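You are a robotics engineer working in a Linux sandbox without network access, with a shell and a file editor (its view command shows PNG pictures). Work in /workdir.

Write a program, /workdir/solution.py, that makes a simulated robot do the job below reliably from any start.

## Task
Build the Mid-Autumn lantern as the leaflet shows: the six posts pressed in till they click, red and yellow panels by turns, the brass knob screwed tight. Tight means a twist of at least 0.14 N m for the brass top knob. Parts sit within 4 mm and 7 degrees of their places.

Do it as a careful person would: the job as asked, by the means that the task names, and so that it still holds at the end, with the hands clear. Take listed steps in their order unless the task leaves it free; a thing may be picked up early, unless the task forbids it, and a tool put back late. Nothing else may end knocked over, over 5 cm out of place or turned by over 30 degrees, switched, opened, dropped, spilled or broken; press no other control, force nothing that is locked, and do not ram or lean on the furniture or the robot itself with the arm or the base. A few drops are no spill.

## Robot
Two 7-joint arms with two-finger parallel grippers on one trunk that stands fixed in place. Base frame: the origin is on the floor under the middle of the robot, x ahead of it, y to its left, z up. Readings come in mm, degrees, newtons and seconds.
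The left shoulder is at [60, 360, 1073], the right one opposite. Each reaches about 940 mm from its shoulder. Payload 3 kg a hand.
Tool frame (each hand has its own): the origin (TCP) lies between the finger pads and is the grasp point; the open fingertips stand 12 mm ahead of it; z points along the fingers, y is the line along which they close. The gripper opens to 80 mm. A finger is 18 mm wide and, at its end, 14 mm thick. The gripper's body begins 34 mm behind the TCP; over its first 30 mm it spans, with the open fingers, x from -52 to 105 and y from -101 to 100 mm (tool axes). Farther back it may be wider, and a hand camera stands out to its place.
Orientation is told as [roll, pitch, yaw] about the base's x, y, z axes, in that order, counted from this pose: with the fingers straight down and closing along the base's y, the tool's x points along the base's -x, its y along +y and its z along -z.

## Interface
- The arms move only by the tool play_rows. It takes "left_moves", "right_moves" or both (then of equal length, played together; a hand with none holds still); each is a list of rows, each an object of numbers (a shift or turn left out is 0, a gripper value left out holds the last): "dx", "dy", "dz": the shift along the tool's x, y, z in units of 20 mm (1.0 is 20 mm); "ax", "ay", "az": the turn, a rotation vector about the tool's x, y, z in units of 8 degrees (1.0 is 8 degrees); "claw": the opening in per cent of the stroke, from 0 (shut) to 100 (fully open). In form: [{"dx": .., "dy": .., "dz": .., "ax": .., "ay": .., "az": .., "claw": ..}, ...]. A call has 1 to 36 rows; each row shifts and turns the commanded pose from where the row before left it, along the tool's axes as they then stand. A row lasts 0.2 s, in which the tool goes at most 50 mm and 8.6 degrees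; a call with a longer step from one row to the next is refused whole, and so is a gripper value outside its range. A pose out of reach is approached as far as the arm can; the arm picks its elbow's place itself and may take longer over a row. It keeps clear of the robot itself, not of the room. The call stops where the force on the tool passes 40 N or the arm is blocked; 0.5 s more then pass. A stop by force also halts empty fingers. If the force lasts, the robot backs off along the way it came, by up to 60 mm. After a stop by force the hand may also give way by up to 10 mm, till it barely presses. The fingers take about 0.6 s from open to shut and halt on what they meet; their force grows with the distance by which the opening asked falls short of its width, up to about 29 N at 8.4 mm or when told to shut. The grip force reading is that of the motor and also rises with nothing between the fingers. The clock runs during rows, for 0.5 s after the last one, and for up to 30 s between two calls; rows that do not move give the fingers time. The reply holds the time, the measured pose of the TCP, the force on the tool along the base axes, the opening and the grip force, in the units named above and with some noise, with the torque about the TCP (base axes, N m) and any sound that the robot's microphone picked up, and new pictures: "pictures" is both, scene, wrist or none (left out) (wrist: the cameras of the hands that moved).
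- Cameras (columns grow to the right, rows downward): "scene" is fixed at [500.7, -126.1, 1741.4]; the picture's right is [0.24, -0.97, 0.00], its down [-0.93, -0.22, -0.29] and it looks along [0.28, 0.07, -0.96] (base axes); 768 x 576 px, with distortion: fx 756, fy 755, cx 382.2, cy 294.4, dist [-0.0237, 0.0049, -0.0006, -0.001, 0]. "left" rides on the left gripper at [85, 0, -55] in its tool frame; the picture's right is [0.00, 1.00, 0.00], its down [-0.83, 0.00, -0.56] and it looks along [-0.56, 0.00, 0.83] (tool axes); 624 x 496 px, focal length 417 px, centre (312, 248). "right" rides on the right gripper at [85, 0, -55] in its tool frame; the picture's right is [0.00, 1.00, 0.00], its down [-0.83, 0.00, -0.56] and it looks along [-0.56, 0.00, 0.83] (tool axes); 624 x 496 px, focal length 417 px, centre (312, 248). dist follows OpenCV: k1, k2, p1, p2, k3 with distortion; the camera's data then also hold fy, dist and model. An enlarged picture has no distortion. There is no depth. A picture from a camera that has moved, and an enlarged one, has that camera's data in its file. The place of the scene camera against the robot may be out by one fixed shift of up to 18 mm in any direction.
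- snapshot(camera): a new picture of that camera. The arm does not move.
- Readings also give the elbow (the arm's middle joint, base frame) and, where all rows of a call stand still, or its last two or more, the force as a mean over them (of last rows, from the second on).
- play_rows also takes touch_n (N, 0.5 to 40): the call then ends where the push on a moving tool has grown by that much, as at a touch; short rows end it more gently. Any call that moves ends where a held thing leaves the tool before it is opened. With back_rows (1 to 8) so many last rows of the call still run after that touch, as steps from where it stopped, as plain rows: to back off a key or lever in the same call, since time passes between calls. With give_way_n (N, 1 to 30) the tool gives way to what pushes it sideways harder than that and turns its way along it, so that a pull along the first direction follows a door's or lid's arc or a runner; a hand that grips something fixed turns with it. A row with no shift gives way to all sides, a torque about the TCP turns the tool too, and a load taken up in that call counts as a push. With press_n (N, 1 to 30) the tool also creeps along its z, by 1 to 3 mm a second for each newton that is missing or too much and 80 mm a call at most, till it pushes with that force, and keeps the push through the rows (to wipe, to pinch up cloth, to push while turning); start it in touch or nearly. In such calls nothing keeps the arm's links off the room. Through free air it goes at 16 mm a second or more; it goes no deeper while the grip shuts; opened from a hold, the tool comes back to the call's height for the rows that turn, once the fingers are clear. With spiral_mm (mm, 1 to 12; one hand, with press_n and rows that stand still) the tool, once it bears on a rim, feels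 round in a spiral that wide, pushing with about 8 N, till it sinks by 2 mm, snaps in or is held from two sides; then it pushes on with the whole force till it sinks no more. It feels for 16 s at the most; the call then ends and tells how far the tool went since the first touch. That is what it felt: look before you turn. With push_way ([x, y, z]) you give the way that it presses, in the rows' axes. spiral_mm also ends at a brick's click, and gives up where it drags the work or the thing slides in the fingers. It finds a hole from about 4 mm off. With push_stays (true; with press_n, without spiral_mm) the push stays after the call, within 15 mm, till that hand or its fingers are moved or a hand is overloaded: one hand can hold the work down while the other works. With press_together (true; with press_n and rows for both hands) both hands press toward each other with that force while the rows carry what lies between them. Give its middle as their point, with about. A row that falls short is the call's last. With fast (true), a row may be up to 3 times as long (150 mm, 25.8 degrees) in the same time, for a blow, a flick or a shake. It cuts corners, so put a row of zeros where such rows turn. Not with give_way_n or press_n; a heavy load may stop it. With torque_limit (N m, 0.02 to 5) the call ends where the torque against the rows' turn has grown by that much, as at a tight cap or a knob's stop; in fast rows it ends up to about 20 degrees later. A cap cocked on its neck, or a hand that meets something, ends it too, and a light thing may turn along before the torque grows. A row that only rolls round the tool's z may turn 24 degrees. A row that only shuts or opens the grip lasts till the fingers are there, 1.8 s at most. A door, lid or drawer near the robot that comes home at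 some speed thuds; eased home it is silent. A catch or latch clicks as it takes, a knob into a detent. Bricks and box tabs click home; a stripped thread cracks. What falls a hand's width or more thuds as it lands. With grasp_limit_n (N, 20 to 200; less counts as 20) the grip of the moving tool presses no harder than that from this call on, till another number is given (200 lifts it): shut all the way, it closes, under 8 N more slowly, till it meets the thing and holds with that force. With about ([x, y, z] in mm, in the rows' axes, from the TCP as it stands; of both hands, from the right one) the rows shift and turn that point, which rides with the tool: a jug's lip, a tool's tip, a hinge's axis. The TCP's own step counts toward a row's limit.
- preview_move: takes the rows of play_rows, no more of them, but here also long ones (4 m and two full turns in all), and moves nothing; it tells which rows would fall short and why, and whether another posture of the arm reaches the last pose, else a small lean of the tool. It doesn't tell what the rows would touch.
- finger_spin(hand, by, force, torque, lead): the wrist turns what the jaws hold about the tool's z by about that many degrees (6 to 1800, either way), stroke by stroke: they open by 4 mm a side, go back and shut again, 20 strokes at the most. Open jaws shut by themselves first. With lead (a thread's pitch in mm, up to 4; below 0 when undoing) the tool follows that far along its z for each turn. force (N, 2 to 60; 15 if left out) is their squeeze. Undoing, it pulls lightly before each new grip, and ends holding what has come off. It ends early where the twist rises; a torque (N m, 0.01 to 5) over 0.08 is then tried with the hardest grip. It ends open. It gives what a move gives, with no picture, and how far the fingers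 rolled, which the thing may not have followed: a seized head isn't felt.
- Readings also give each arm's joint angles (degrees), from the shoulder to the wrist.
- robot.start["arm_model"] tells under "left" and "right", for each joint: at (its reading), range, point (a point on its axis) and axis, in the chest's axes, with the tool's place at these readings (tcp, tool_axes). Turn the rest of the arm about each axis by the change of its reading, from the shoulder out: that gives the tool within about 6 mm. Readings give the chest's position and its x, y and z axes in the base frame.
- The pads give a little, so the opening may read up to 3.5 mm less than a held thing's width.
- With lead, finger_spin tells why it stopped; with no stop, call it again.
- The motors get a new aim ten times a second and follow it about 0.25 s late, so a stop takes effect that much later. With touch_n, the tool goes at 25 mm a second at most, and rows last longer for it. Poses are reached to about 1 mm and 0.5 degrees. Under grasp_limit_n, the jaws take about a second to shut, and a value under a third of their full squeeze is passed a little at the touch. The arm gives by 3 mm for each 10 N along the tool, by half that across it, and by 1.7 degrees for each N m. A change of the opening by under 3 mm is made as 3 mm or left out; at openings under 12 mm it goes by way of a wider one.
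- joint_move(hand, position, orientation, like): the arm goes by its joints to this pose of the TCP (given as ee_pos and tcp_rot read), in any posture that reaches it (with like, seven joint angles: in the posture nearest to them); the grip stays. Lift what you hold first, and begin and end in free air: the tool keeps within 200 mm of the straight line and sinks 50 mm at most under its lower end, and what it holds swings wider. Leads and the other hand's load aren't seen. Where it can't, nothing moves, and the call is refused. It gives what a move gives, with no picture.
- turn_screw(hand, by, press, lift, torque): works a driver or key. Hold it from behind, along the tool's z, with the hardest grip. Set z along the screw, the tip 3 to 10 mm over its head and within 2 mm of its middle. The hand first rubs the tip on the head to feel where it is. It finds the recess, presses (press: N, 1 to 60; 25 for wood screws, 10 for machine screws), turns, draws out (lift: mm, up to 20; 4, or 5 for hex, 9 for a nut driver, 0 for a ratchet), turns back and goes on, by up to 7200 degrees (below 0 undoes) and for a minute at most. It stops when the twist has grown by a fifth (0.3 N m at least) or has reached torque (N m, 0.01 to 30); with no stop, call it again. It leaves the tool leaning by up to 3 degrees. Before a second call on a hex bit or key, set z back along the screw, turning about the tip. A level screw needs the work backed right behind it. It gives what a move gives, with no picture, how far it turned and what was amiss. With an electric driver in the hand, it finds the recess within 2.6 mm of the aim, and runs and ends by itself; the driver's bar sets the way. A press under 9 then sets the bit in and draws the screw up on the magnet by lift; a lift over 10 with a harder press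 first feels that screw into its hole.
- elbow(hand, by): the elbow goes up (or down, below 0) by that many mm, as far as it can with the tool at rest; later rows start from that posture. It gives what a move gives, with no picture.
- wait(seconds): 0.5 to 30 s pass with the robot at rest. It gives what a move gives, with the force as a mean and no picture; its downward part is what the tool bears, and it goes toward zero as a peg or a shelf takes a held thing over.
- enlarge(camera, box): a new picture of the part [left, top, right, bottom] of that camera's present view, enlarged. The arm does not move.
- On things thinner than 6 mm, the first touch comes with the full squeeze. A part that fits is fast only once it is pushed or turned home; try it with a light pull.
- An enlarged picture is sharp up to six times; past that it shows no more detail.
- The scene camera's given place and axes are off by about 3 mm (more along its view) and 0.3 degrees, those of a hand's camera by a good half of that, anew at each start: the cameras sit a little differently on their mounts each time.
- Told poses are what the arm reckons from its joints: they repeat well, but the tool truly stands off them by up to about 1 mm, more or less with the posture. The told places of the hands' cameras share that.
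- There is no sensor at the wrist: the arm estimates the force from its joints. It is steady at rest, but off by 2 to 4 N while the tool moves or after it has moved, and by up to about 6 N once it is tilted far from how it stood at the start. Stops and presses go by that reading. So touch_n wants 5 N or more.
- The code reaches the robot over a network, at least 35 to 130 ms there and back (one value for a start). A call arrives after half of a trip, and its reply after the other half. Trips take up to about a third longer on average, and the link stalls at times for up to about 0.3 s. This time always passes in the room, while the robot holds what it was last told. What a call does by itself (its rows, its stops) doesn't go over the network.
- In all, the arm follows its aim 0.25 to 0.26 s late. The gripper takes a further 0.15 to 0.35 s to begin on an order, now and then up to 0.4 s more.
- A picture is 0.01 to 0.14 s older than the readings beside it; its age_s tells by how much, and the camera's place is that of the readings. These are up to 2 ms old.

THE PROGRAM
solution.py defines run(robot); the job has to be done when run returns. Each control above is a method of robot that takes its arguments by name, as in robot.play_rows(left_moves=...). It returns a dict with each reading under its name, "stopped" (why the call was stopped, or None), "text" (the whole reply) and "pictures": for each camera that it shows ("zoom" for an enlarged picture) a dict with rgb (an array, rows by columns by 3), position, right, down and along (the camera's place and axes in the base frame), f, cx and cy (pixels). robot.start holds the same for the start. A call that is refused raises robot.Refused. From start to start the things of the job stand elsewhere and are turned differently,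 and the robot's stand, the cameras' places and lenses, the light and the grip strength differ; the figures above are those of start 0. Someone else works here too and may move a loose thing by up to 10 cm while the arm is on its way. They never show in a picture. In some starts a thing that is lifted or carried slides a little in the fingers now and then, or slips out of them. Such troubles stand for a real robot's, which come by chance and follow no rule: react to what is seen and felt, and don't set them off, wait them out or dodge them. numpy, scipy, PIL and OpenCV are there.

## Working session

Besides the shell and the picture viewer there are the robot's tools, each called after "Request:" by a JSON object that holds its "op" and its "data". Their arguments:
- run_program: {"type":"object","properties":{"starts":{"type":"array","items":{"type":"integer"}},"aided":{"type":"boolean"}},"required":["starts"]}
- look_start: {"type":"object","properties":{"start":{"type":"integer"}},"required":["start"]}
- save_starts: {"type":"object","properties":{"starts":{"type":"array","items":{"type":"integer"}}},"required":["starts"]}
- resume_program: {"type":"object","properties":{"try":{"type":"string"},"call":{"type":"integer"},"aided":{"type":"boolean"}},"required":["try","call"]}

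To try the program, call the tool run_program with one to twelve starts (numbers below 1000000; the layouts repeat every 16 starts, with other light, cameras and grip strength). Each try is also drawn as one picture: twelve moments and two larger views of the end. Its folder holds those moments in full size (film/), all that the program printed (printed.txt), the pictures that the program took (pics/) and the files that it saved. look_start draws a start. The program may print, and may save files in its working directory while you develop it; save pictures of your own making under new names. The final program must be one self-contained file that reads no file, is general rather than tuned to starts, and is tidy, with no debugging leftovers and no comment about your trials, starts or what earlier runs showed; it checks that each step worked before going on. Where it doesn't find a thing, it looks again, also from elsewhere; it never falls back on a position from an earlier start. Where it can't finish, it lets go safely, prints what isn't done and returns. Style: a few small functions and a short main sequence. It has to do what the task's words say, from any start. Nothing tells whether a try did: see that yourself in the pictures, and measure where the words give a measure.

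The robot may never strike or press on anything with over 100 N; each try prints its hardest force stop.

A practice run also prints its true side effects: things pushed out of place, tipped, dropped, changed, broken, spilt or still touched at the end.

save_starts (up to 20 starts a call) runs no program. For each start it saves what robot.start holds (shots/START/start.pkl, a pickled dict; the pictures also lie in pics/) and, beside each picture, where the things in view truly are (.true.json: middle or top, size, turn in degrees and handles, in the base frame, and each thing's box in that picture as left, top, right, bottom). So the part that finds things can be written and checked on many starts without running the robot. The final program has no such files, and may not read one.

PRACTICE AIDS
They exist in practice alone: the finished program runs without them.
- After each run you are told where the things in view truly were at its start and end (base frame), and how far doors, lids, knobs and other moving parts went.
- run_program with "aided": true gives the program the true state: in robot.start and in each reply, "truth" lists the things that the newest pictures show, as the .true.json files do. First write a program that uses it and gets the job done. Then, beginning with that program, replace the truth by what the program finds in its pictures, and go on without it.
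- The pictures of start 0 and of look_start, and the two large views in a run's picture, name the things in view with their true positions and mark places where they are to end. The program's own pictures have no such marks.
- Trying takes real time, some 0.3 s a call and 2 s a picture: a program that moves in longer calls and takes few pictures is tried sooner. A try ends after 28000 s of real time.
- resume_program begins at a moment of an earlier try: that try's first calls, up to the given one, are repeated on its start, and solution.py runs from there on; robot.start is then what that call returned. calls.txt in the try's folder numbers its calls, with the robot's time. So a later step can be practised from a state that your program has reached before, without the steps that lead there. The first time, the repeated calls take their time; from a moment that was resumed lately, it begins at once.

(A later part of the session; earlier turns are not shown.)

```bash
cd /workdir && cat src/b_vision.py src/c_parts.py
```

```text
# ---------------------------------------------------------------- pictures

class View:
    """A picture, with the means to tell where a point shows in it and what colour is there."""

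    def __init__(self, picture, white, mount):
        self.told_eye = np.array(picture["position"], float)
        self.told_axes = np.array([picture["right"], picture["down"], picture["along"]], float)
        self.f, self.centre = picture["f"], np.array([picture["cx"], picture["cy"]]) - 0.5
        self.rgb = cv2.GaussianBlur((picture["rgb"] + np.float32(8)) / np.float32(white), (0, 0), 0.9)
        self.size = np.array(self.rgb.shape[1::-1])
        self.correct(mount)
        r, g, b = np.log(self.rgb).transpose(2, 0, 1)
        above = lambda value, limit, blur: np.clip((value - limit) / blur + 0.5, 0, 1)
        warmth = r - g + 0.1 * above(self.rgb[..., 0] * white[0], 252, 10)  # red is the first to be overexposed
        self.colours = {
            "red": above(r - g + 0.9 * np.minimum(b - g, 0), 0.13, 0.08),
            "green": above(g - r, 0.13, 0.1),
            "gold": above(g - b, 0.25, 0.12) * above(warmth, 0.05, 0.08),
            "white": above(g, -0.15, 0.1) * above(warmth, 0.045, 0.04) * above(b - g, -0.25, 0.1),
        }
        self.colours["brass"] = np.maximum(self.colours["gold"], self.colours["white"])  # it may gleam
        self.colours["bare"] = above(-np.hypot(r - g, b - g), -0.13, 0.06) * (1 - self.colours["white"])

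    def correct(self, mount):
        self.eye = self.told_eye + mount[:3] @ self.told_axes
        self.axes = Rotation.from_rotvec(mount[3:], degrees=True).as_matrix() @ self.told_axes

    def pixels(self, points):
        local = (points - self.eye) @ self.axes.T
        return self.centre + self.f * local[..., :2] / np.maximum(local[..., 2:], 1)

    def shows(self, pixels):
        return ((pixels >= 1) & (pixels <= self.size - 2)).all(-1)

    def colour(self, name, points):
        """How much each point has the named colour; NaN where it is out of sight or behind the open fingers."""
        pixels = self.pixels(points)
        across, down = np.moveaxis((pixels - self.centre) / self.f, -1, 0)
        u, v = np.moveaxis(np.clip(pixels + 0.5, 0, self.size - 1).astype(int), -1, 0)
        return np.where(self.shows(pixels) & ((down < 0.27) | (abs(across) < 0.36)), self.colours[name][v, u], np.nan)


def table_colour(picture):
    pixels = picture["rgb"][100:350].reshape(-1, 3) + 8.0
    white = np.median(pixels, 0)
    for limit in (0.2, 0.1, 0.07):
        white = np.median(pixels[np.ptp(np.log(pixels / white), axis=1) < limit], 0)
    return white


def likeness(views, marks, spots):
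    """For each spot (x, y, yaw): how well the marks (colour, weight, points) match, up to 1."""
    cos, sin = np.cos(np.radians(spots[:, 2:])), np.sin(np.radians(spots[:, 2:]))
    score = 0
    for colour, weight, (x, y, z) in [(c, w, p.T) for c, w, p in marks]:
        points = np.stack(np.broadcast_arrays(
            spots[:, :1] + cos * x - sin * y, spots[:, 1:2] + sin * x + cos * y, TABLE + z), -1)
        found = np.hstack([view.colour(colour, points) for view in views])
        match = np.nansum(found if weight > 0 else 1 - found, 1)
        score += abs(weight) * match / np.maximum(np.isfinite(found).sum(1), 0.9 * len(x))
    return score / sum(abs(weight) for _, weight, _ in marks)


def search(views, name, area, yaw=0, taken=NOWHERE):
    """The place on the table where a thing's marks match best, turned least from the yaw, and how well they do."""
    period, marks = MARKS[name]
    spots = grid(np.arange(*area[0], 5), np.arange(*area[1], 5), 0)
    seed = likeness(views, marks[:1], spots) * (KDTree(taken[:, :2]).query(spots[:, :2])[0] > 12)
    spots = spots[np.argsort(-seed)[:1 + (seed > 0.7 * seed.max()).sum()]]
    spots = (spots[:, None] + grid(0, 0, yaw + np.arange(-period / 2, period / 2, 6))).reshape(-1, 3)
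    for step in (2.5, 1.2, 0.6, 0):
        scores = np.hstack([likeness(views, marks, spots[i:i + 4000]) for i in range(0, len(spots), 4000)])
        best = spots[np.argsort(-scores)[:30]]
        around = (-step, 0, step)
        spots = (best[:, None] + grid(around, around, around if period > 6 else 0)).reshape(-1, 3)
    return place(*best[0, :2], TABLE, best[0, 2]), scores.max()


# An edge is a row of: point (3), direction (3), radius, tone (3), facing (3).
# Seen from the camera the thing lies to the left of the direction and is stronger in the tone.
# With a radius the point lies on an axis, and the edge is the outline of a rod round it.
# An edge with a facing shows only from that side.

def edges(points, directions, tone, radius=0.0, facing=(0, 0, 0)):
    rows = np.zeros((len(points), 13))
    rows[:, :3], rows[:, 3:6], rows[:, 6], rows[:, 7:10], rows[:, 10:] = points, directions, radius, tone, facing
    return rows


def circle(radius, z, tone, count=32, middle=(0, 0, 0), side=0):
    """A rim seen from above; with side 1 only its near half, with -1 only its far half."""
    facing = side * ring(1, 0, count)
    return edges(ring(radius, z, count) + middle, ring(1, 0, count, 90), tone, facing=facing)


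def line(start, end, tone, count=12, radius=0.0):
    return edges(np.linspace(start, end, count), unit(np.subtract(end, start)), tone, radius)


def rod(radius, low, high, tone, count=12):
    ends = (0, 0, low), (0, 0, high)
    return np.vstack([line(*ends, tone, count, radius), line(*ends[::-1], tone, count, radius)])


def outline(view, model, at):
    """The pixels of a model's edges, the way out of the thing there, and pixels per mm; for one place or many."""
    points, along, facing = (model[:, i:i + 3] @ at[..., :3, :3].swapaxes(-1, -2) for i in (0, 3, 10))
    points = points + at[..., None, :3, 3]
    sight = points - view.eye
    points = points + model[:, 6:7] * unit(np.cross(sight, along))
    pixels = view.pixels(points)
    tangent = unit(view.pixels(points + 0.01 * along) - pixels)
    shown = view.shows(pixels) & ((sight * facing).sum(-1) <= 0)
    return pixels, tangent[..., ::-1] * (-1, 1), shown * view.f / np.maximum(sight @ view.axes[2], 1)


def tones(view, pixels, weights):
    u, v = np.moveaxis(pixels, -1, 0).astype("f4")
    return (cv2.remap(view.rgb, u, v, cv2.INTER_LINEAR, borderMode=cv2.BORDER_REPLICATE) * weights).sum(2)


def trace(view, model, at, window):
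    """Looks for each edge within the window (mm). Gives pixel, normal, mm per pixel (0: not seen) and if in view."""
    pixels, normals, scale = outline(view, model, at)
    reach = np.maximum(window * scale, 2)[:, None]
    stride = np.ceil(reach / 9)
    steps = np.arange(-11, 12) * stride
    profile = tones(view, pixels[:, None] + normals[:, None] * steps[..., None], model[:, None, 7:10])
    drop, steps = profile[:, :-2] - profile[:, 2:], steps[:, 1:-1]
    peak = np.argmax(np.where(abs(steps) <= reach, drop * np.exp(-0.5 * (steps / reach) ** 2), -9), 1)
    a, b, c = (drop[np.arange(len(peak)), peak + i] for i in (-1, 0, 1))
    offset = stride[:, 0] * (peak - 10 + np.clip(0.5 * (a - c) / (a - 2 * b + c - 1e-9), -0.5, 0.5))
    seen = (b > 0.9 * np.maximum(a, c)) & (b > 0.035) & (scale > 0)
    return pixels + normals * offset[:, None], normals, seen / np.maximum(scale, 1e-9), scale > 0


def shifted(view, model, at, reach):
    """The place within reach (mm) along the thing's x and y where its edges show best."""
    pixels, normals, scale = outline(view, model, at)
    slopes = [outline(view, model, at @ place(*step))[0] - pixels for step in ((1, 0), (0, 1))]
    shifts = grid(np.arange(-reach, reach, 0.35), np.arange(-reach, reach, 0.35), 0)
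    pixels = pixels + np.tensordot(shifts[:, :2], slopes, 1)
    span = normals * np.maximum(0.3 * scale, 1.5)[:, None]
    drop = tones(view, pixels - span, model[:, 7:10]) - tones(view, pixels + span, model[:, 7:10])
    return at @ place(*shifts[np.argmax((np.clip(drop, -0.03, 0.12) * (scale > 0)).sum(1))])


def fit(views, model, at, play, window=4.0, mount=None):
    """Fits a model's edges to the pictures.

    play tells how far the thing may be from its given place: along and about its own x, y, z.
    With mount, the camera's mounting is fitted too. Gives the place and the share of edges that agree.
    """
    play = np.r_[play, np.zeros(6) if mount is None else (2, 2, 2, 0.5, 0.5, 0.5)]
    free, first_mount = play > 0, np.copy(mount)

    def unpack(x):
        full = np.zeros(12)
        full[free] = x * play[free]
        if mount is not None:
            mount[:] = first_mount + full[6:]
            for view in views:
                view.correct(mount)
        return at @ place(*full[:3], *full[5:2:-1])

    def gaps(x):
        now = unpack(x)
        return np.concatenate([((outline(view, model, now)[0] - found) * normals).sum(1) * scale
                               for view, (found, normals, scale, _) in zip(views, traces)])

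    x = np.zeros(free.sum())
    for width in window * np.array([1, 0.7, 0.45, 0.25, 0.15]) + 0.2:
        traces = [trace(view, model, unpack(x), width) for view in views]
        soft = lambda gap: width / 4 * np.sign(gap) * np.sqrt(np.log1p((4 * gap / width) ** 2))
        x = least_squares(lambda x: np.r_[soft(gaps(x)), 0.15 * x], x, diff_step=1e-4, x_scale=1 / play[free]).x
    seen, shown = (np.concatenate([t[i] for t in traces]) for i in (2, 3))
    agree = (seen > 0) & (abs(gaps(x)) < 0.25 + 0.5 * seen)
    return unpack(x), agree.sum() / max(shown.sum(), 0.4 * len(shown))

# ---------------------------------------------------------------- what the parts look like

POST_SEATS = np.arange(-2.5, 3) * 42
PANEL_SEATS = np.arange(-2.5, 3) * 38

# name: (period of its yaw, [(colour, weight, points)]); a weight below 0 means "not this colour".
# The first mark holds at any yaw.
MARKS = {
    "base": (60, [("red", 1, np.vstack([ring(20, 17, 3), ring(42, 17)])),
                  ("brass", 1, np.vstack([ring(8, 0, 6) + c for c in ring(68, 29, 6)])),
                  ("red", -1, np.vstack([ring(100, 8, 6), ring(86, 8, 6, 30)]))]),
    "frame": (60, [("red", 0.3, ring(8, 14, 6)),
                   ("red", 2, np.vstack([ring(r, 7, 6) for r in (25, 45, 60)] + [ring(59, 7, 6, 30)])),
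                   ("bare", 1, np.vstack([ring(38, 4, 6, 30), ring(76, 4, 6, 30)]))]),
    "roof": (1, [("green", 2, np.vstack([ring(73, 5, 17), ring(50, 16, 17)])),
                 ("brass", 0.5, ring(8, 42, 6)), ("green", -1, ring(86, 3, 17))]),
    "drum": (1, [("brass", 1.5, np.vstack([ring(13, 67, 7), ring(23, 67, 11)])),
                 ("brass", -1, ring(33, 67)), ("bare", -0.5, ring(18, 5, 6)), ("bare", 0.5, ring(42, 0))]),
    "candle": (1, [("white", 1, np.vstack([ring(6, 84, 6), ring(15, 14, 7)])),
                   ("gold", 1, grid(0, 0, (30, 38, 46, 54))), ("gold", -1, ring(16, 14)),
                   ("bare", -1, ring(15, 14)), ("bare", 1, ring(28, 7))]),
    "knob": (1, [("gold", 1, np.vstack([ring(0, 11, 1), ring(6, 11, 6)])), ("bare", 1, ring(25, 8, 16))]),
    "post rack": (180, [("gold", 0.5, ring(16, 12, 6)),
                        ("gold", 1, grid((0, -17, 17), np.arange(-3, 4) * 40, 12)),
                        ("gold", 2, grid(0, POST_SEATS, (60, 90, 115, 128))),
                        ("gold", -2, grid(0, np.arange(-3, 4) * 42, (100, 125))),
                        ("gold", -1, grid((-30, 30), np.arange(-3, 4) * 45, 6))]),
    "panel rack": (180, [("bare", -0.5, ring(25, 12, 8)),
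                         ("gold", 2, grid((-31, 31), np.arange(-3, 4) * 36, 12)),
                         ("bare", -1, grid((-20, 20), PANEL_SEATS, (60, 100))),
                         ("gold", 1, grid((-20, 0, 20), PANEL_SEATS, 121)),
                         ("bare", 1, grid((-41, 41), np.arange(-3, 4) * 36, 6)),
                         ("bare", 1, grid((-25, 0, 25), (-121, 121), 6))]),
}

LIGHT, DARK = np.array([0.4, 0.4, 0.2]), np.array([-0.4, -0.4, -0.2])
WARM, RED, BRASS = np.array([1.5, 0, -1.5]), np.array([1.5, -1.5, 0]), np.array([0, 1.0, 0])


def turned(model, at):
    rows = model.copy()
    rows[:, :3] = apply(at, model[:, :3])
    rows[:, 3:6], rows[:, 10:] = model[:, 3:6] @ at[:3, :3].T, model[:, 10:] @ at[:3, :3].T
    return rows


def six(model):
    return np.vstack([turned(model, place(yaw=angle)) for angle in SIXTHS])


def joint(x):
    """The dark line across a panel's top bar."""
    return np.vstack([line((x - 0.3, -1.3, 115.5), (x - 0.3, 1.3, 115.5), LIGHT, 6),
                      line((x + 0.3, 1.3, 115.5), (x + 0.3, -1.3, 115.5), LIGHT, 6)])


EDGES = {
    "base": six(circle(9.3, 29, BRASS, 20, (68, 0, 0))),
    "frame": np.vstack([six(np.vstack([circle(4, 8, -RED - LIGHT, 12, (68, 0, 0)),
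                                       line((62, 20.5, 8), (48.8, 43.4, 8), RED, 8)])),
                        circle(3.2, 14, DARK, 24)]),
    "roof": np.vstack([circle(79, 3, -RED, 53), circle(3.2, 42, DARK, 20)]),
    "drum": np.vstack([circle(27, 67, LIGHT, 40), circle(3.05, 79, DARK)]),
    "candle": np.vstack([circle(9, 84, LIGHT), circle(3.05, 84, DARK), circle(19, 14, LIGHT, side=1)]),
    "rod": np.vstack([rod(2.5, 197, 203, -WARM, 8), circle(2.2, 203.5, -WARM, 24, side=-1)]),
    "knob": np.vstack([circle(11, 18, WARM), circle(11, 0.3, WARM, 24, side=1), circle(1, 32, LIGHT, 12)]),
    "held knob": np.vstack([circle(11, 0.3, RED, 48, side=1), circle(1, 32, WARM, 12, side=-1)]
                           + [rod(radius, z, z + 0.1, WARM, 1) for radius, z in ((4, 26), (3, 28), (2, 30))]),
    "post": np.vstack([rod(6, 25, 116, WARM, 16), rod(3.4, 122, 126, WARM, 3)] + [
        circle(6, node + edge, LIGHT * edge, 24, side=1) for node in (41, 83) for edge in (-0.8, 0.8)]),
    "panel": np.vstack([line((-22, -2, 115), (22, -2, 115), LIGHT, 8), line((22, 2, 115), (-22, 2, 115), LIGHT, 8),
                        joint(-20), joint(20)]),
    "held panel": np.vstack([line((-23.5, -2, 2), (-23.5, -2, 112), LIGHT, 16), line((-23.5, 2, 112), (-23.5, 2, 2), LIGHT, 16),
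                             line((-24, 1.3, 0.5), (-24, -1.3, 0.5), LIGHT, 10), joint(-20)]),
}

# ---------------------------------------------------------------- the room that the parts take

def tube(radius, low, high):
    count = max(4, int(radius * 1.3))
    return np.vstack([ring(radius, z, count) for z in np.linspace(low, high, 2 + int((high - low) / 5))])


def box(low, high, step=7):
    return grid(*(np.linspace(a, b, 2 + int((b - a) / step)) if a < b else a for a, b in zip(low, high)))


def slab(x, y, low, high):
    return box((-x, -y, low), (x, y, high))


BULK = {
    "rod": tube(2.5, 17, 204),
    "base": np.vstack([tube(77, 5, 29), ring(83, 17, 6), ring(45, 17, 30)]),
    "candle": np.vstack([tube(19, 0, 14), tube(9, 14, 84)]),
    "drum": np.vstack([tube(27, 0, 67), ring(17, 67, 20), tube(8, 67, 79)]),
    "frame": np.vstack([ring(77, 8, 6), tube(11, 14, 14)] + [ring(r, 8, 6) for r in range(16, 75, 5)] + [ring(66, 8, 60)]),
    "roof": np.vstack([ring(r, 3 + (79 - r) * 0.42, int(r * 1.2)) for r in range(79, 15, -7)] + [tube(13, 29, 42)]),
    "knob": np.vstack([tube(11, 0, 19), tube(3, 24, 32)]),
    "post": np.vstack([tube(6, 0, 120), tube(3.4, 123, 126), ring(1.2, 131, 4)]),
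    "panel": slab(24, 2, 0, 116),
    "post rack": np.vstack([slab(22, 127, 12, 12)] + [ring(10, 28, 8) + (0, y, 0) for y in POST_SEATS]),
    "panel rack": np.vstack([slab(35, 114, 12, 12), slab(28, 105, 32, 32)]),
}

# How a fallen part lies, seen from the table under its middle.
LYING = {"candle": place(42, 0, 20, pitch=-98), "drum": place(40, 0, 26.5, pitch=-90), "knob": place(10, 0, 11, pitch=-90),
         "post": place(65, 0, 6, pitch=-90), "panel": place(0, 58, 2, roll=90)}

# The turns after which a part looks the same.
ROUND = np.array([place(yaw=yaw) for yaw in range(0, 360, 15)])
TURNS = {"base": [place()], "frame": ROUND[::4],
         "panel": [turn @ end for turn in ROUND[::12] for end in (place(), place(z=116, pitch=180))]}


def kind(name):
    return name.rstrip("0123456789 ")


def bulk(name, at):
    return apply(at, BULK[kind(name)])
```

```bash
cd /workdir && cat src/c_shapes.py src/e_bench.py
```

```text
# ---------------------------------------------------------------- finding a part that lies any way round

def dots(points, facing=(0, 0, 0)):
    return edges(points, 0, 0, facing=facing)


def band(radius, z, count=12):
    return circle(radius, z, 0, count, side=1)


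def faces(model):
    """The same on both faces of a panel."""
    model[:, 10:] = 0, 1, 0
    return np.vstack([model, turned(model, place(yaw=180))])


def panel_shape(silk):
    return [("red", silk, faces(dots(np.vstack([grid((-16, 16), 1, (17, 32, 48, 68, 84, 99)), grid(0, 1, (17, 37, 79, 99))])))),
            ("red", -silk, faces(dots(np.vstack([grid((-5, 5), 1, (53, 63)), grid(0, 1, (27, 58, 89))])))),
            ("gold", 0.5, dots(grid((-18, 0, 18), 0, (6, 110)))),
            ("edge", 2, faces(np.vstack([line((x, 2, 4), (x, 2, 112), 0, 7) for x in (-24, 24)]
                                        + [line((-20, 2, z), (20, 2, z), 0, 4) for z in (0, 116)])))]


# name: [(colour or "edge", weight, edges)]
SHAPES = {
    "candle": [("brass", 1, dots(grid(0, 0, (35, 50, 65, 78)))), ("gold", -0.5, dots(ring(13, 7, 6))),
               ("edge", 2, rod(9, 28, 81, 0, 7)), ("edge", 1, rod(19, 3, 11, 0, 2)),
               ("edge", 2, np.vstack([band(19, 0), band(19, 14), band(9, 84, 8)]))],
    "drum": [("red", 1, np.vstack([band(27, 2.5), band(27, 59.5)])), ("brass", 1, np.vstack([band(27, 65), dots(ring(18, 67, 6), (0, 0, 1))])),
             ("edge", 2, rod(27, 3, 64, 0, 7)), ("edge", 2, np.vstack([band(27, 0), band(27, 67)]))],
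    "knob": [("gold", 2, dots(np.vstack([ring(6, 4, 3), ring(6, 14, 3, 60), grid(0, 0, (22, 25, 28))]))),
             ("gold", -1.5, rod(15, 0, 30, 0, 5)), ("edge", 2, rod(11, 2, 16, 0, 4)),
             ("edge", 2, np.vstack([band(11, 0), circle(11, 18, 0, 12)])), ("edge", 0.5, np.vstack([rod(4, 26, 26.1, 0, 1), rod(2.5, 29, 29.1, 0, 1)]))],
    "post": [("gold", 2, dots(grid(0, 0, np.linspace(3, 126, 9)))), ("edge", 3, rod(6, 4, 116, 0, 10)),
             ("gold", -0.5, rod(9, 10, 110, 0, 5)), ("gold", -0.5, np.vstack([rod(5, 127, 131, 0, 2), rod(2, -7, -4, 0, 2)])),
             ("edge", 0.5, rod(3.4, 123, 126, 0, 2)), ("edge", 1, np.vstack([band(6, z, 8) for z in (0, 40, 84, 120)]))],
    "base": [("red", 1, dots(ring(45, 17))), ("brass", 1, six(dots(ring(8, 29, 3) + (68, 0, 0)))),
             ("edge", 2, six(np.vstack([circle(9.3, 29, 0, 4, (68, 0, 0)), line((72, 19, 17), (52, 54, 17), 0, 2)])))],
    "frame": [("red", 2, dots(np.vstack([ring(r, 7, 6) for r in (20, 40, 60)] + [ring(59, 7, 6, 30)]))),
              ("red", -1, dots(np.vstack([ring(38, 4, 6, 30), ring(76, 4, 6, 30)]))), ("edge", 2, six(line((60, 24, 8), (51, 40, 8), 0, 2)))],
    "roof": [("green", 2, dots(np.vstack([ring(73, 5, 11), ring(50, 16, 7)]))), ("brass", 1, dots(ring(8, 42, 4))),
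             ("edge", 2, circle(79, 3, 0, 17)), ("edge", 1, circle(13, 42, 0, 8))],
    **{f"panel {i}": panel_shape(1 if i < 3 else -1) for i in range(6)},
}


class Scene:
    """A view in which to look for a thing, with the depth of the known things that may hide it."""

    def __init__(self, view, cloud):
        self.view, self.fields = view, {}
        pixels, depth = view.pixels(cloud), (cloud - view.eye) @ view.axes[2]
        shown = view.shows(pixels) & (depth > 50)
        self.depth = np.full(view.size[::-1], 1e4, "f4")
        np.minimum.at(self.depth, tuple(pixels[shown, ::-1].round().astype(int).T), depth[shown])
        self.depth = cv2.erode(self.depth, np.ones([int(view.f / 48)] * 2))
        down, across = (np.indices(self.depth.shape) - view.centre[::-1, None, None]) / view.f
        self.depth[(down > 0.27) & (abs(across) > 0.36)] = 0

    def edge_field(self, blur):
        """For each pixel a complex number: its size tells how clear an edge is, its angle is twice the normal's."""
        if blur not in self.fields:
            width = blur * self.view.f / 350
            smooth = cv2.GaussianBlur(np.log(self.view.rgb), (0, 0), width)
            field = ((np.gradient(smooth, axis=1) + 1j * np.gradient(smooth, axis=0)) ** 2).sum(2) * (1 + width ** 2)
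            self.fields[blur] = field / (np.sqrt(abs(field)) + 0.05) ** 2
        return self.fields[blur]

    def match(self, colour, model, at, blur):
        pixels, normals, scale = outline(self.view, model, at)
        u, v = np.moveaxis(np.clip(pixels + 0.5, 0, self.view.size - 1).astype(int), -1, 0)
        if colour == "edge":
            found = (self.edge_field(blur)[v, u] * (normals @ (1, -1j)) ** 2).real
        else:
            found = self.view.colours[colour][v, u]
        return np.where(scale * (self.depth[v, u] + 15) > self.view.f, found, np.nan)


def resemblance(scenes, shape, at, blur):
    """For each of the places: how well the shape matches the scenes there."""
    score = 0
    for colour, weight, model in shape:
        found = np.hstack([scene.match(colour, model, at, blur) for scene in scenes])
        least = len(model) * (0.8 if model[:, 10:].any() else 2)
        score += abs(weight) * np.nansum(found if weight > 0 else 1 - found, 1) / np.maximum(np.isfinite(found).sum(1), least)
    return score / sum(abs(weight) for _, weight, _ in shape)


def anneal(scenes, name, known, tried, posture, freedom):
    """Varies the best of the tried places less and less. Gives how well the best one matches, and the thing's place."""
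    chance = np.random.default_rng(0)
    shape = [(colour, weight, turned(model, posture)) for colour, weight, model in SHAPES.get(name) or SHAPES[kind(name)]]
    body = apply(posture, chance.choice(BULK[kind(name)], 40) * grid((1, 0.5), (1, 0.5), [1] * 10))
    for spread in np.geomspace(8, 0.3, 12):
        blur = 3.5 if spread > 4 else 2 if spread > 1.5 else 0.7
        scores = np.hstack([resemblance(scenes, shape, tried[i:i + 2000], blur) for i in range(0, len(tried), 2000)])
        keep = np.argsort(-scores)[:3000]
        points = body @ tried[keep, :3, :3].swapaxes(1, 2) + tried[keep, None, :3, 3]
        inside = (known.query(points, distance_upper_bound=5)[0] < 3.5) | (points[..., 2] < TABLE - 2)
        scores = scores[keep] - 0.5 * inside.mean(1) - (kind(name) not in LYING) * (tried[keep, 2, 2] < 0)
        best = tried[keep[np.argsort(-scores)[:int((15 + 35 * freedom[0]) * spread)]]]
        shifts, turns = chance.normal(size=(2, 30 * len(best), 3)) * chance.random((2, 30 * len(best), 1)) * spread
        changes = places(shifts * (1, 1, 2), Rotation.from_rotvec(turns * freedom * 1.5 / norm(body, axis=1).max()))
        changes[::7] = changes[::7] @ place(yaw=180, roll=180 * freedom[0])
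        tried = np.vstack([best, np.repeat(best, 30, 0) @ changes])
    return scores.max() - 0.03 * freedom[0], best[0] @ posture


def hunt(views, name, area, cloud):
    """Tries a thing standing, lying and aslant wherever something unknown shows. Gives its place and how well it matches."""
    chance, scenes, known = np.random.default_rng(0), [Scene(view, cloud) for view in views], KDTree(cloud)
    spots = grid(np.arange(*area[0], 5), np.arange(*area[1], 5), np.arange(TABLE + 3, TABLE + 210, 5))
    bare = np.array([view.colour("bare", spots) for view in views])
    spots = spots[(np.nansum(1 - bare, 0) > 1.5) & (np.nansum(bare, 0) < 0.5) & (known.query(spots, distance_upper_bound=9)[0] > 5)]
    if len(views) < 2 or not len(spots):
        return place(), 0
    middle = place(z=-BULK[kind(name)][:, 2].max() / 2)
    postures = [middle] + [LYING[kind(name)] * (1, 1, 1, 0) @ middle + np.diag([0, 0, 0, 1])] if kind(name) in LYING else [middle]
    level = places(chance.choice(spots, 30000), Rotation.from_rotvec(chance.random((30000, 3)) * (0, 0, 2 * np.pi)))
    aslant = places(chance.choice(spots, 100000), Rotation.random(100000, chance))
    found = [anneal(scenes, name, known, level, posture, (0, 0, 1)) for posture in postures]
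    found.append(anneal(scenes, name, known, aslant, middle, (1, 1, 1)))
    print("      postures", [round(score, 2) for score, _ in found])
    score, at = max(found, key=lambda pair: pair[0])
    height = bulk(name, at)[:, 2].min() - TABLE
    return place(z=-height * (height < 5)) @ at, score


# ---------------------------------------------------------------- the workplace

WHOLE_TABLE, WORKPLACE = ((530, 925), (-700, 700)), ((545, 870), (-540, 500))
ON_TABLE = 5, 5, 0, 0, 0, 3  # how far a thing may be off, along and about its x, y, z
IN_HAND = {"candle": (1.5, 1, 1.5, 0.5, 1, 0.5), "drum": (1.5, 1, 1.5, 0, 0, 0), "post": (1.5, 1, 3, 0.5, 3, 0.5),
           "panel": (1.5, 1, 3, 0.5, 5, 0.5), "frame": (1.5, 1, 2, 0.5, 4, 0.5), "roof": (1.5, 1, 2, 0.5, 1, 0.5),
           "knob": (1.5, 1, 3, 0, 0, 0)}
SLIPS = {"post": [(7, 0), (14, 0), (21, 0)], "panel": [(5, -3), (10, -6)], "knob": [(6, 0)]}  # slide and swing
SEEN = 0.3  # a thing is there if this share of its edges agrees
FOUND = 0.55  # or, where it may lie any way round, if its shape matches so well


class Bench:
    """The hands, and each thing with its place on what carries it: the table, a hand or another thing."""

    def __init__(self, robot):
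        self.left, self.right = self.hands = Hand(robot, "left"), Hand(robot, "right")
        self.things, self.unsure, self.lost, self.fence = {}, {"knob"}, set(), NOWHERE
        self.surveys, self.holds_tried, self.upset = 0, [], False

    def origin(self, carrier):
        if carrier is None:
            return np.eye(4)
        return getattr(self, carrier).measured() if carrier in ("left", "right") else self.where(carrier)

    def where(self, name):
        carrier, at = self.things[name]
        return self.origin(carrier) @ at

    def note(self, name, at, carrier=None):
        self.things[name] = carrier, inv(self.origin(carrier)) @ at

    def lose(self, name):
        self.note(name, self.where(name))
        self.lost.add(name)

    def holder(self, name):
        return next((hand for hand in self.hands if self.things[name][0] == hand.side), None)

    def carried_by(self, carrier):
        return [name for name in self.things if self.things[name][0] == carrier]

    def cloud(self, *without):
        """Points all over the things, but for the lost and the named ones and what they carry."""
        names = [name for name, (carrier, _) in self.things.items() if not {name, carrier} & {*without, *self.lost}]
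        return np.vstack([NOWHERE] + [bulk(name, self.where(name)) for name in names])

    def obstacles(self, *without):
        return np.vstack([self.cloud(*without), self.fence])

    def other(self, hand):
        return self.left if hand is self.right else self.right

    def use(self, hand):
        """Gets the other hand out of the way, and this one into a good posture."""
        other = self.other(hand)
        if not other.resting() and not self.carried_by(other.side):
            other.rest()
        if hand.contorted() and not self.carried_by(hand.side):
            hand.rest()
        return hand

    def overview(self, hand, y):
        self.use(hand).travel([600, y, 1085, 0, 10, 0])
        hand.grip(80)
        return hand.snapshot()

    def survey(self):
        """Pictures of the whole workplace, from other points each time."""
        aside = (0, 35, -35)[self.surveys % 3]
        self.surveys += 1
        return [self.overview(hand, y + aside) for hand, y in
                ((self.right, -330), (self.right, -90), (self.left, 50), (self.left, 290))]


def unhidden(model, at, eye, cloud):
    """The edges that no point of the cloud hides from the eye."""
    sight, cloud = apply(at, model[:, :3]) - eye, cloud - eye
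    along = unit(sight) @ cloud.T
    hides = ((cloud ** 2).sum(1) - along ** 2 < 10) & (along < norm(sight, axis=1)[:, None] - 8)
    return model[~hides.any(1)]


def measure(bench, hand, name):
    """Fits a thing in a close-up from where the hand stands, and notes its place if the fit is good.

    Gives the share of its edges that agree, or None if too few of them can be seen from there.
    """
    carrier, at = bench.things[name][0], bench.where(name)
    held = carrier == hand.side
    model = EDGES.get("held " * held + kind(name), EDGES[kind(name)])
    view = hand.close_up(apply(at, model[:, :3]), 9 + 6 * held + model[:, 6].max())
    others = np.vstack([bulk(other, bench.where(other)) for other in bench.things.keys() - bench.lost - {name}]
                       + [hand.fingers()])
    pivot = place(*apply(inv(at), hand.measured()[:3, 3]) * held)
    best, agree = at, None
    for slide, swing in [(0, 0)] + SLIPS.get(kind(name), []) * held:
        guess, edges_seen = at @ pivot @ place(z=-slide, pitch=swing), turned(model, inv(pivot))
        edges_seen = unhidden(edges_seen, guess, view.eye, others)
        edges_seen = edges_seen[outline(view, edges_seen, guess)[2] > 0]
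        if len(edges_seen) >= 15 and (agree or 0) < 0.8:
            guess = shifted(view, edges_seen, guess, 5 if held else 9)
            found, share = fit([view], edges_seen, guess, IN_HAND[kind(name)] if held else ON_TABLE, 3)
            if agree is None or share > agree + 0.06:
                best, agree = found @ inv(pivot), share
    print("   measured", name, agree and round(agree, 2), (inv(at) @ best)[:3, 3])
    if agree and agree > (0.6 if held else 0.4):
        bench.note(name, best, carrier)
    return agree


def confirm(bench, hand, name, least=SEEN):
    agree = measure(bench, hand, name)
    if agree is not None and agree < least:
        raise Trouble(f"the {kind(name)} is not where it should be")


def find(bench, views, name, area):
    at, score = search(views, name, area, taken=bench.cloud())
    print(name, at[:2, 3], score)
    if score < 0.7:
        raise Trouble(f"the {name} is not to be seen")
    bench.note(name, at)


def find_all(bench):
    views, bench.things = bench.survey(), {}
    find(bench, views, "base", WORKPLACE)
    bench.things["rod"] = "base", place()
    middle = bench.where("base")[1, 3]
    zone = WORKPLACE[0], (middle - 430, middle + 480)  # other work goes on to either side
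    for name in ("frame", "roof", "post rack", "panel rack", "drum", "candle"):
        find(bench, views, name, zone)
    bench.note("knob", max((search([view], "knob", zone) for view in views), key=lambda found: found[1])[0])
    faces = [apply(bench.where("panel rack"), grid(range(-14, 15, 4), y, range(100, 118, 4))) for y in PANEL_SEATS]
    redness = [np.nanmean([view.colour("red", face) for view in views]) for face in faces]
    for i, seat in enumerate(np.argsort(redness)[::-1]):  # panels 0 to 2 are the red ones
        bench.things[f"panel {i}"] = "panel rack", place(0, PANEL_SEATS[seat], 12)
        bench.things[f"post {i}"] = "post rack", place(0, POST_SEATS[i], 12)
    cloud = bench.cloud()
    back, right, left = cloud[:, 0].max() + 12, min(cloud[:, 1].min() - 30, middle - 430), max(cloud[:, 1].max() + 30, middle + 450)
    bench.fence = np.vstack([grid(back, np.arange(right, left, 12), np.arange(TABLE, 1000, 12)),
                             grid(np.arange(TABLE_EDGE, back, 12), (right, left), TABLE - 10),
                             grid(np.arange(TABLE_EDGE + 190, back, 12), (right, left), np.arange(TABLE, TABLE + 90, 12))])


def fit_mount(views, name, at, mount):
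    """Fits a thing and the camera's mounting together, beginning with the shift that makes the views agree."""
    rough = [search([view], name, around(at[:3, 3], 25), heading(at[:, 0]))[0] for view in views]
    at = place(*np.mean(rough, 0)[:3, 3], heading(rough[0][:, 0]))
    mount[:2] += np.mean([view.axes[:2] @ (at - seen)[:3, 3] for view, seen in zip(views, rough)], 0)
    return fit(views, EDGES[name], at, (3, 3, 0.5, 0, 0, 3), 4, mount)


def calibrate(bench, hand, name):
    """Finds how the camera sits on the hand, from pictures of a thing taken all round."""
    at, views, mount = bench.where(name), [], hand.mount.copy()
    outward = heading(at[:3, 3] - bench.use(hand).shoulder)
    for turn, pitch, distance, aside in ((10, 0, 380, 125), (10, 0, 380, -125), (-160, 30, 360, 125), (-160, 30, 360, -125)):
        yaw = outward + turn * hand.sign
        hand.travel(watching(at[:3, 3] + polar(aside, yaw + 90), distance, yaw, pitch))
        views.append(hand.close_up(apply(at, ring(85, 15))))
    at, agree = fit_mount(views, name, at, mount)
    print(hand.side, "mount", mount.round(2), agree, at[:3, 3].round(2), heading(at[:, 0]))
    if agree < 0.62:
        bench.lose(name)
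        raise Trouble(f"the {name} is not where it should be")
    hand.mount = mount
    bench.note(name, at)


def around(point, reach):
    return [(max(c - reach, low), min(c + reach, high)) for c, (low, high) in zip(point, WHOLE_TABLE)]


def look_round(bench, point):
    """Brings the handier camera to four places over a point, and gives its hand at each."""
    tours = []
    for hand, turn, pitch in itertools.product(bench.hands, range(-135, 136, 45), (20, 34, 45)):
        middle = watching(point, 340, hand.mid_yaw(point) + turn, pitch)
        poses = [middle + np.r_[aside, 0, 0, 0] for aside in ring(105, 0, 4, middle[3] + 45)]
        tours.append((min(*map(hand.ease, poses), 60) - abs(pitch - 34) + 30 * hand.mount.any(), hand, poses))
    _, hand, poses = max(tours, key=lambda tour: tour[0])
    for pose in poses:
        if bench.use(hand).reaches(pose, 10):
            hand.travel(at_height(pose, CLEAR + 10))
            hand.grip(80)
            yield hand


def locate(bench, name, guess):
    """Looks closely how a loose thing stands or lies near the guessed place. Tells if it is there."""
    points = bulk(name, guess)
    views = [hand.close_up(points, 30) for hand in look_round(bench, points.mean(0))]
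    at, score = hunt(views, name, around(points.mean(0), 50), bench.cloud(name))
    print("   located", name, round(score, 2), bulk(name, at).mean(0), "tilt", round(tilt(at)), "heading", round(heading(at[:, 2])))
    if score > FOUND:
        bench.note(name, at)
        bench.lost.discard(name)
        bench.unsure.discard(name)
    return score > FOUND


def make_sure(bench, name):
    """Looks at a thing whose place is only roughly known."""
    if name in bench.lost:
        raise NoWay(f"the {kind(name)} cannot be found")
    if name in bench.unsure and not locate(bench, name, bench.where(name)):
        bench.lose(name)
        raise Trouble(f"the {kind(name)} is not where it was")
```

```bash
cd /workdir && cat src/f_carry.py src/f_room.py
```

```text
# ---------------------------------------------------------------- picking up and putting down

class Hold(namedtuple("Hold", "x z yaw pitch width spare skew cost", defaults=(0, 0))):
    """The pose of a hand on a thing, the width between the pads, and how much wider they open."""

    @property
    def matrix(self):
        return place(yaw=self.yaw) @ place(self.x, 0, self.z, roll=self.skew) @ tool((0, 0, 0, 0, self.pitch))


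def side_holds(alongs, leans, depths, width, skews=(0,), yaw=0):
    """Holds across a fallen part: so far along it, leaning so to its top, with the fingertips so deep past its axis."""
    return [Hold(way * (polar(1, abs(lean)) @ (12, 9, 0) - depth), along, yaw, way * (90 - lean),
                 width + abs(skew) / 5, 14, skew, abs(skew) / 10 + 3 * (depth < max(depths)))
            for along, lean, depth, skew, way in itertools.product(alongs, leans, depths, skews, (1, -1))]


# Holds on a standing part. A lean lets the hand pass the rod, or reach farther.
HOLDS = {
    "candle": [Hold(0, 79, 0, pitch, 16, 20) for pitch in (45, 55)],
    "drum": [Hold(0, 84, 0, pitch, 15, 20) for pitch in (45, 55)],
    "base": [Hold(0, 190, yaw, pitch, 4.7, 25) for pitch in (20, -20, 35, -35) for yaw in range(0, 360, 20)],
    "post": [Hold(0, 111, 0, pitch, 12, 14) for pitch in (0, 12, -12, 22, -22, 30, -30)],
    "panel": [Hold(9.5, 117.5, 0, 30, 3.2, 8), Hold(12, 117.5, 0, 25, 3.2, 8)],
    "frame": [Hold(34, 13.5, 0, 0, 6.2, 14)],
    "roof": [Hold(0, 43 + abs(pitch) / 10, 0, pitch, 25, 20) for pitch in (0, 12, -12, 22, -22)],
    "knob": [Hold(0, 16, 0, 0, 21, 16), Hold(0, 22, 0, 0, 21, 16, cost=6)],
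}
LEANS = 0, 15, -15, 30, -30, 42, -42
SIDE_HOLDS = {
    "candle": side_holds((34, 54, 74), LEANS, (7, 2.5), 17) + side_holds((7,), LEANS[:5], (8,), 37),
    "drum": side_holds((62,), (0, 20, -20), (5,), 53) + side_holds((79,), (0, 20), (8,), 15),
    "knob": side_holds((9.5,), (0, 20, -20, 40, -40), (8.5, 2), 21, (0, 15, -15, 30, -30)),
    "post": side_holds((12, 30, 50, 70, 90, 110), LEANS, (10, 4.5), 12),
    "panel": side_holds((15, 35, 58), LEANS, (8, 2.2), 47, yaw=90) + side_holds((15, 35, 58), LEANS, (-10,), 3.2),
}
# Holds by which a fallen part can be stood on the table, or which leave its top free for the other hand.
RIGHTING = {
    "candle": side_holds((72,), (35, 42), (7, 3), 17)[1::2],
    "drum": [Hold(0, 84, 0, pitch, 15, 14) for pitch in (-45, -55)],
    "knob": side_holds((13.5,), (46,), (9.3,), 21)[1::2],
    "post": [hold for hold in SIDE_HOLDS["post"] if hold.z <= min(70, 2.2 * abs(hold.pitch) - (115 if hold.pitch < 0 else 165))],
    "panel": [hold for hold in SIDE_HOLDS["panel"] if -90 <= hold.pitch <= -50 - hold.z / 1.6],
}
Plan = namedtuple("Plan", "hand hold hang start end")  # hang: how far the thing is below the hand on the way


def clearance(pose, opening, cloud):
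    """The least distance from the hand to the points, and from its body to the table."""
    boxes = hand_boxes(opening)
    local = apply(inv(tool(pose)), cloud)
    local = local[(abs(local[:, :2]) < 115).all(1) & (local[:, 2] < 25), None]
    outside = np.maximum(boxes[:, 0] - local, local - boxes[:, 1])
    gaps = norm(np.maximum(outside, 0), axis=2) + np.minimum(outside.max(2), 0)
    return min(gaps.min(initial=99), lowest(tool(pose), opening, BODY) - TABLE)


def ways(hand, hold, name, wheres, cloud):
    """The poses in which the hand has this hold on a thing at these places, with merit and hang; the best first."""
    found, matrix, opening = [], hold.matrix, hold.width + hold.spare
    same = (np.reshape(wheres, (-1, 1, 4, 4)) @ TURNS.get(kind(name), ROUND)).reshape(-1, 4, 4)
    for at in same[((same @ matrix)[:, 2, 2] < -0.44) & (lowest(same @ matrix, opening, FINGERS) > TABLE - 0.5)]:
        pose = hand.pose_of(at @ matrix, hand.mid_yaw(at[:3, 3]))
        hang = 0 if name == "base" else pose[2] - bulk(name, at)[:, 2].min()  # the base is never lifted high
        ease = min(hand.ease(pose), hand.ease(at_height(pose, CLEAR + hang)))
        if ease > 0 and (gap := clearance(pose, opening, cloud)) > 0:
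            gaps = [clearance(raised(backed(pose, 32), height), opening, cloud) for height in (0, 50, 100)]
            merit = min(gap, *gaps, ease / 2, 10) + min(ease, 120) / 100
            if merit > 1.5:
                found.append((merit - abs(pose[4]) / 10 - abs(pose[5]) / 5, hang, pose))
    return sorted(found, key=lambda way: -way[0])


def plan(bench, name, goals, holds, hands=None):
    """Chooses a hand, its hold, and its poses where the thing is and at one of the goals."""
    make_sure(bench, name)
    cloud, giver, options = bench.obstacles(name), bench.holder(name), []
    near = berth(giver.measured()) if giver else cloud
    for hand, hold in itertools.product(hands or bench.hands, holds[kind(name)]):
        starts = ways(hand, hold, name, [bench.where(name)], near) if hand is not giver else []
        ends = ways(hand, hold, name, goals, cloud) if starts else []
        if ends:
            cost = hold.cost + 1.5 * bench.holds_tried.count(hold) + 1.5 * hand.resting() + 5 * (not hand.mount.any())
            options.append((min(starts[0][0], ends[0][0]) + starts[0][0] / 20 - cost, hand, hold, starts, ends))
    for _, hand, hold, *both in sorted(options, key=lambda option: -option[0])[:12]:
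        hang = max(found[0][1] for found in both)
        poses = [next((way[2] for way in found[:4] if bench.use(hand).reaches(way[2], hang)), None) for found in both]
        if all(pose is not None for pose in poses):
            print("plan", name, hand.side, np.array(hold), [round(f[0][0], 1) for f in both], *poses)
            bench.holds_tried.append(hold)
            return Plan(hand, hold, hang, *poses)
    raise NoWay(f"there is no way to carry the {kind(name)}")


def check_grip(hand, hold):
    if not hold.width * 0.5 - 1.5 < hand.read("gripper_width") < hold.width + 4:
        raise Trouble("it is not between the fingers")


def close_on(bench, name, route):
    """Looks at the thing from above, and grips it. Gives the pose aimed at, and the thing's place in the hand."""
    hand, hold, _, pose, _ = route
    bench.note(name, tool(pose) @ inv(hold.matrix), bench.things[name][0])
    if name != "base" and tilt(bench.where(name)) < 5:  # at the base's rod the hand leans too far to see its foot
        confirm(bench, hand, name)
        pose = hand.pose_of(bench.where(name) @ hold.matrix)
    hand.grip(hold.width + (24 if bench.holder(name) else hold.spare))
    hand.move(backed(pose, 32))
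    if hand.lower(pose, 25) > 2.5:
        raise Trouble("the fingers met something on the way down")
    off = apply(inv(hand.measured()), pose[:3])
    hand.grip(0)
    print("picked", name, hand.read("gripper_width"), off)
    check_grip(hand, hold)
    return pose, place(off[0], 0, off[2]) @ inv(hold.matrix)


def step_back(hand):
    """Lets go of what the other hand holds, and goes aside."""
    hand.grip(min(hand.read("gripper_width") + 24, 80))
    back = hand.pose_of(hand.aim @ place(z=-60))
    hand.move(back, back + (-40, 120 * hand.sign, 0, 0, 0, 0))
    hand.rest()


def pick(bench, name, route):
    """Takes hold of a thing, on the table or out of the other hand."""
    giver = bench.holder(name)
    bench.use(route.hand).travel(at_height(backed(route.start, 60 if giver else 32), CLEAR + 10))
    try:
        pose, grasp = close_on(bench, name, route)
    except Trouble:
        if not giver:
            bench.lose(name)
        raise
    route.hand.last_pick = route._replace(start=pose), bench.things[name][0]
    bench.things[name] = route.hand.side, grasp
    if giver:
        step_back(giver)


def let_go(bench, name, route, at, carrier=None):
    hand, width = route.hand, route.hand.read("gripper_width")
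    hand.grip(width + 3.4, width + route.hold.spare)  # the first gap is too narrow to topple in
    bench.note(name, at, carrier)
    if carrier is None and kind(name) in LYING:  # it may roll or topple
        bench.unsure.add(name)
    hand.move(backed(hand.pose, 32), at_height(backed(hand.pose, 32), CLEAR + 10))


def set_down(bench, name, route):
    hand, hold, *_, end = route
    check_grip(hand, hold)
    if hand.lower(raised(end, -0.5)) > 15:
        raise Trouble("it met something on the way down")
    let_go(bench, name, route, tool(end) @ inv(hold.matrix))


def fetch(bench, name, route, pose):
    pick(bench, name, route)
    route.hand.move(backed(route.hand.pose, 25), pace=15)
    route.hand.travel(pose, route.hang)
    check_grip(route.hand, route.hold)


def carry(bench, name, route):
    """Takes a thing to another place on the table."""
    fetch(bench, name, route, raised(route.end, 20))
    set_down(bench, name, route)


def free_spots(cloud, room, wish):
    """Places on the table that are so far from all the points and a little apart, the nearest to the wish first."""
    spots = grid(np.arange(TABLE_EDGE + np.clip(room, 70, 95), 850, 10), np.arange(-500, 450, 10), TABLE)
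    between = (spots[:, 1] > cloud[:, 1].min()) & (spots[:, 1] < cloud[:, 1].max())
    spots = spots[between & (KDTree(cloud[:, :2]).query(spots[:, :2])[0] > room)]
    chosen = []
    for spot in spots[np.argsort(norm((spots[:, :2] - wish) * (4, 1), axis=1))]:
        if all(norm(spot - other) > 25 + 2 * len(chosen) for other in chosen):
            chosen.append(spot)
    if not chosen:
        raise NoWay("there is no free place")
    return chosen


# ---------------------------------------------------------------- righting what has fallen, and making room

SLENDER = "post", "panel"  # these do not stand on the table, so one hand passes them to the other


def able(bench, hands, name, at, holds):
    """Those of the hands that could hold a thing at this place."""
    cloud = bench.obstacles(name)
    return [hand for hand in hands if any(ways(hand, hold, name, [at], cloud) for hold in holds[kind(name)])]


def landings(bench, name, spots, hands):
    """Goals and holds for leaving a thing on one of the spots: standing, or else lying ready for one of the hands."""
    upright = [place(*spot, yaw) for spot in spots for yaw in (0, 30)]
    grounds = np.array([place(*spot, yaw) for spot in spots for yaw in range(0, 360, 30)])
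    if kind(name) not in SLENDER:
        yield upright, HOLDS
    if name in ("candle", "drum"):
        yield upright, RIGHTING
    if name == "knob":  # the hand cannot lean far enough; let go at a slant, it tips onto its foot
        yield grounds @ place(z=3, pitch=16), RIGHTING
    if kind(name) in LYING:
        yield [at for at in grounds @ LYING[kind(name)] if able(bench, hands, name, at, RIGHTING)], SIDE_HOLDS


def shift(bench, name, spots, hands):
    """Takes a loose thing to one of the spots. Tells if there was a way."""
    for goals, holds in landings(bench, name, spots, hands):
        with suppress(NoWay):
            carry(bench, name, plan(bench, name, goals, holds))
            return True
    return False


def hold_out(bench, name, hands):
    """One of the hands picks up a fallen part and holds its top out to the other. Tells if there was a way."""
    for lean, hand in itertools.product((42, 72), hands):
        with suppress(NoWay):
            goals = place(680, -40 * hand.sign, 1000, -90 * hand.sign, lean) @ ROUND[:7:6]
            route = plan(bench, name, goals, RIGHTING, [hand])
            fetch(bench, name, route, route.end)
            return True
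    return False


def make_ready(bench, name, goal):
    """Does one move that brings a loose part nearer to being carried upright to the goal. Tells if there was one."""
    hands, room = bench.hands, 45
    if kind(name) in SLENDER:
        hands, room = [bench.other(hand) for hand in able(bench, hands, name, goal, HOLDS)], 72
        if hold_out(bench, name, hands):
            return True
    wish = 620, np.clip(bench.where(name)[1, 3], goal[1, 3] - 200, goal[1, 3] + 280)
    return shift(bench, name, free_spots(bench.obstacles(name), room, wish)[:12], hands)


def route_to(bench, name, goal):
    """Plans how to carry a part to the goal. One that has fallen or is out of reach is first made ready."""
    for _ in range(5):
        make_sure(bench, name)
        with suppress(NoWay):
            return plan(bench, name, [goal], HOLDS)
        if bench.things[name][0] or not make_ready(bench, name, goal):
            break
    raise NoWay(f"there is no way to carry the {kind(name)}")


def low_way(start, site, cloud):
    """The bent line along which the base keeps farthest from the points."""
    rim = apply(start, np.linspace(ring(83, 0, 6), ring(83, 0, 6, 60), 8).reshape(-1, 3)) - start[:3, 3]
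    bends = grid(range(-90, 91, 15), range(-90, 91, 15), 0)
    middles = (start[:3, 3] + site) / 2 + bends
    lines = np.hstack([np.linspace(start[:3, 3], middles, 12, axis=1), np.linspace(middles, site, 12, axis=1)])
    gaps = KDTree(cloud[:, :2]).query((lines[:, :, None] + rim)[..., :2])[0].min(2)
    best = np.argmin(np.exp(-gaps / 4).sum(1) + norm(bends, axis=1) / 1000)
    print("way", lines[best, 11], site, gaps[best].round())
    return lines[best]


def put_aside(bench, name, room, wish, line):
    """Takes a thing out of the base's way; if no hand can do that, it goes to the middle first."""
    keep_clear = np.vstack([line, (line[:, None] + ring(90, 0, 40)).reshape(-1, 3)])
    aside = bench, name, free_spots(np.vstack([bench.obstacles(name), keep_clear]), room, wish)[:4], bench.hands
    middle = bench, name, free_spots(bench.obstacles(name), room, line[-1, :2])[:4], bench.hands
    if shift(*aside) or shift(*middle) and shift(*aside):
        return
    if KDTree(keep_clear).query(bulk(name, bench.where(name)))[0].min() < 15:
        raise NoWay(f"the {name} cannot be put aside")


def clear_site(bench):
    """Chooses where to build, within easy reach, and clears that place and the way to it."""
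    cloud = bench.obstacles("base", "frame", "knob")
    site = free_spots(cloud, 103, (635, -100))[0]
    line = low_way(bench.where("base"), site, cloud)
    if norm(line - bench.where("frame")[:3, 3], axis=1).min() < 180:
        put_aside(bench, "frame", 90, (630, site[1] + 180), line)
    if norm(site - bench.where("knob")[:3, 3]) < 250:
        put_aside(bench, "knob", 45, (610, site[1] + 370), line)
    return line


def bring_base_near(bench):
    """Carries the base by its rod, just above the table, and turns it so that all its slots can be reached."""
    line = clear_site(bench)
    site, yaw = line[-1], heading(bench.where("base")[:, 0])
    turn = wrap(heading(site - bench.right.shoulder) + 15 - yaw, 60)
    route = plan(bench, "base", [place(*site, yaw + turn)], HOLDS)
    pick(bench, "base", route)
    start = raised(route.hand.pose, 15)
    route.hand.move(start, *(start + np.r_[spot - line[0], 0, 0, 0] for spot in (line[11], site)), raised(route.end, 15), pace=20)
    set_down(bench, "base", route)
```

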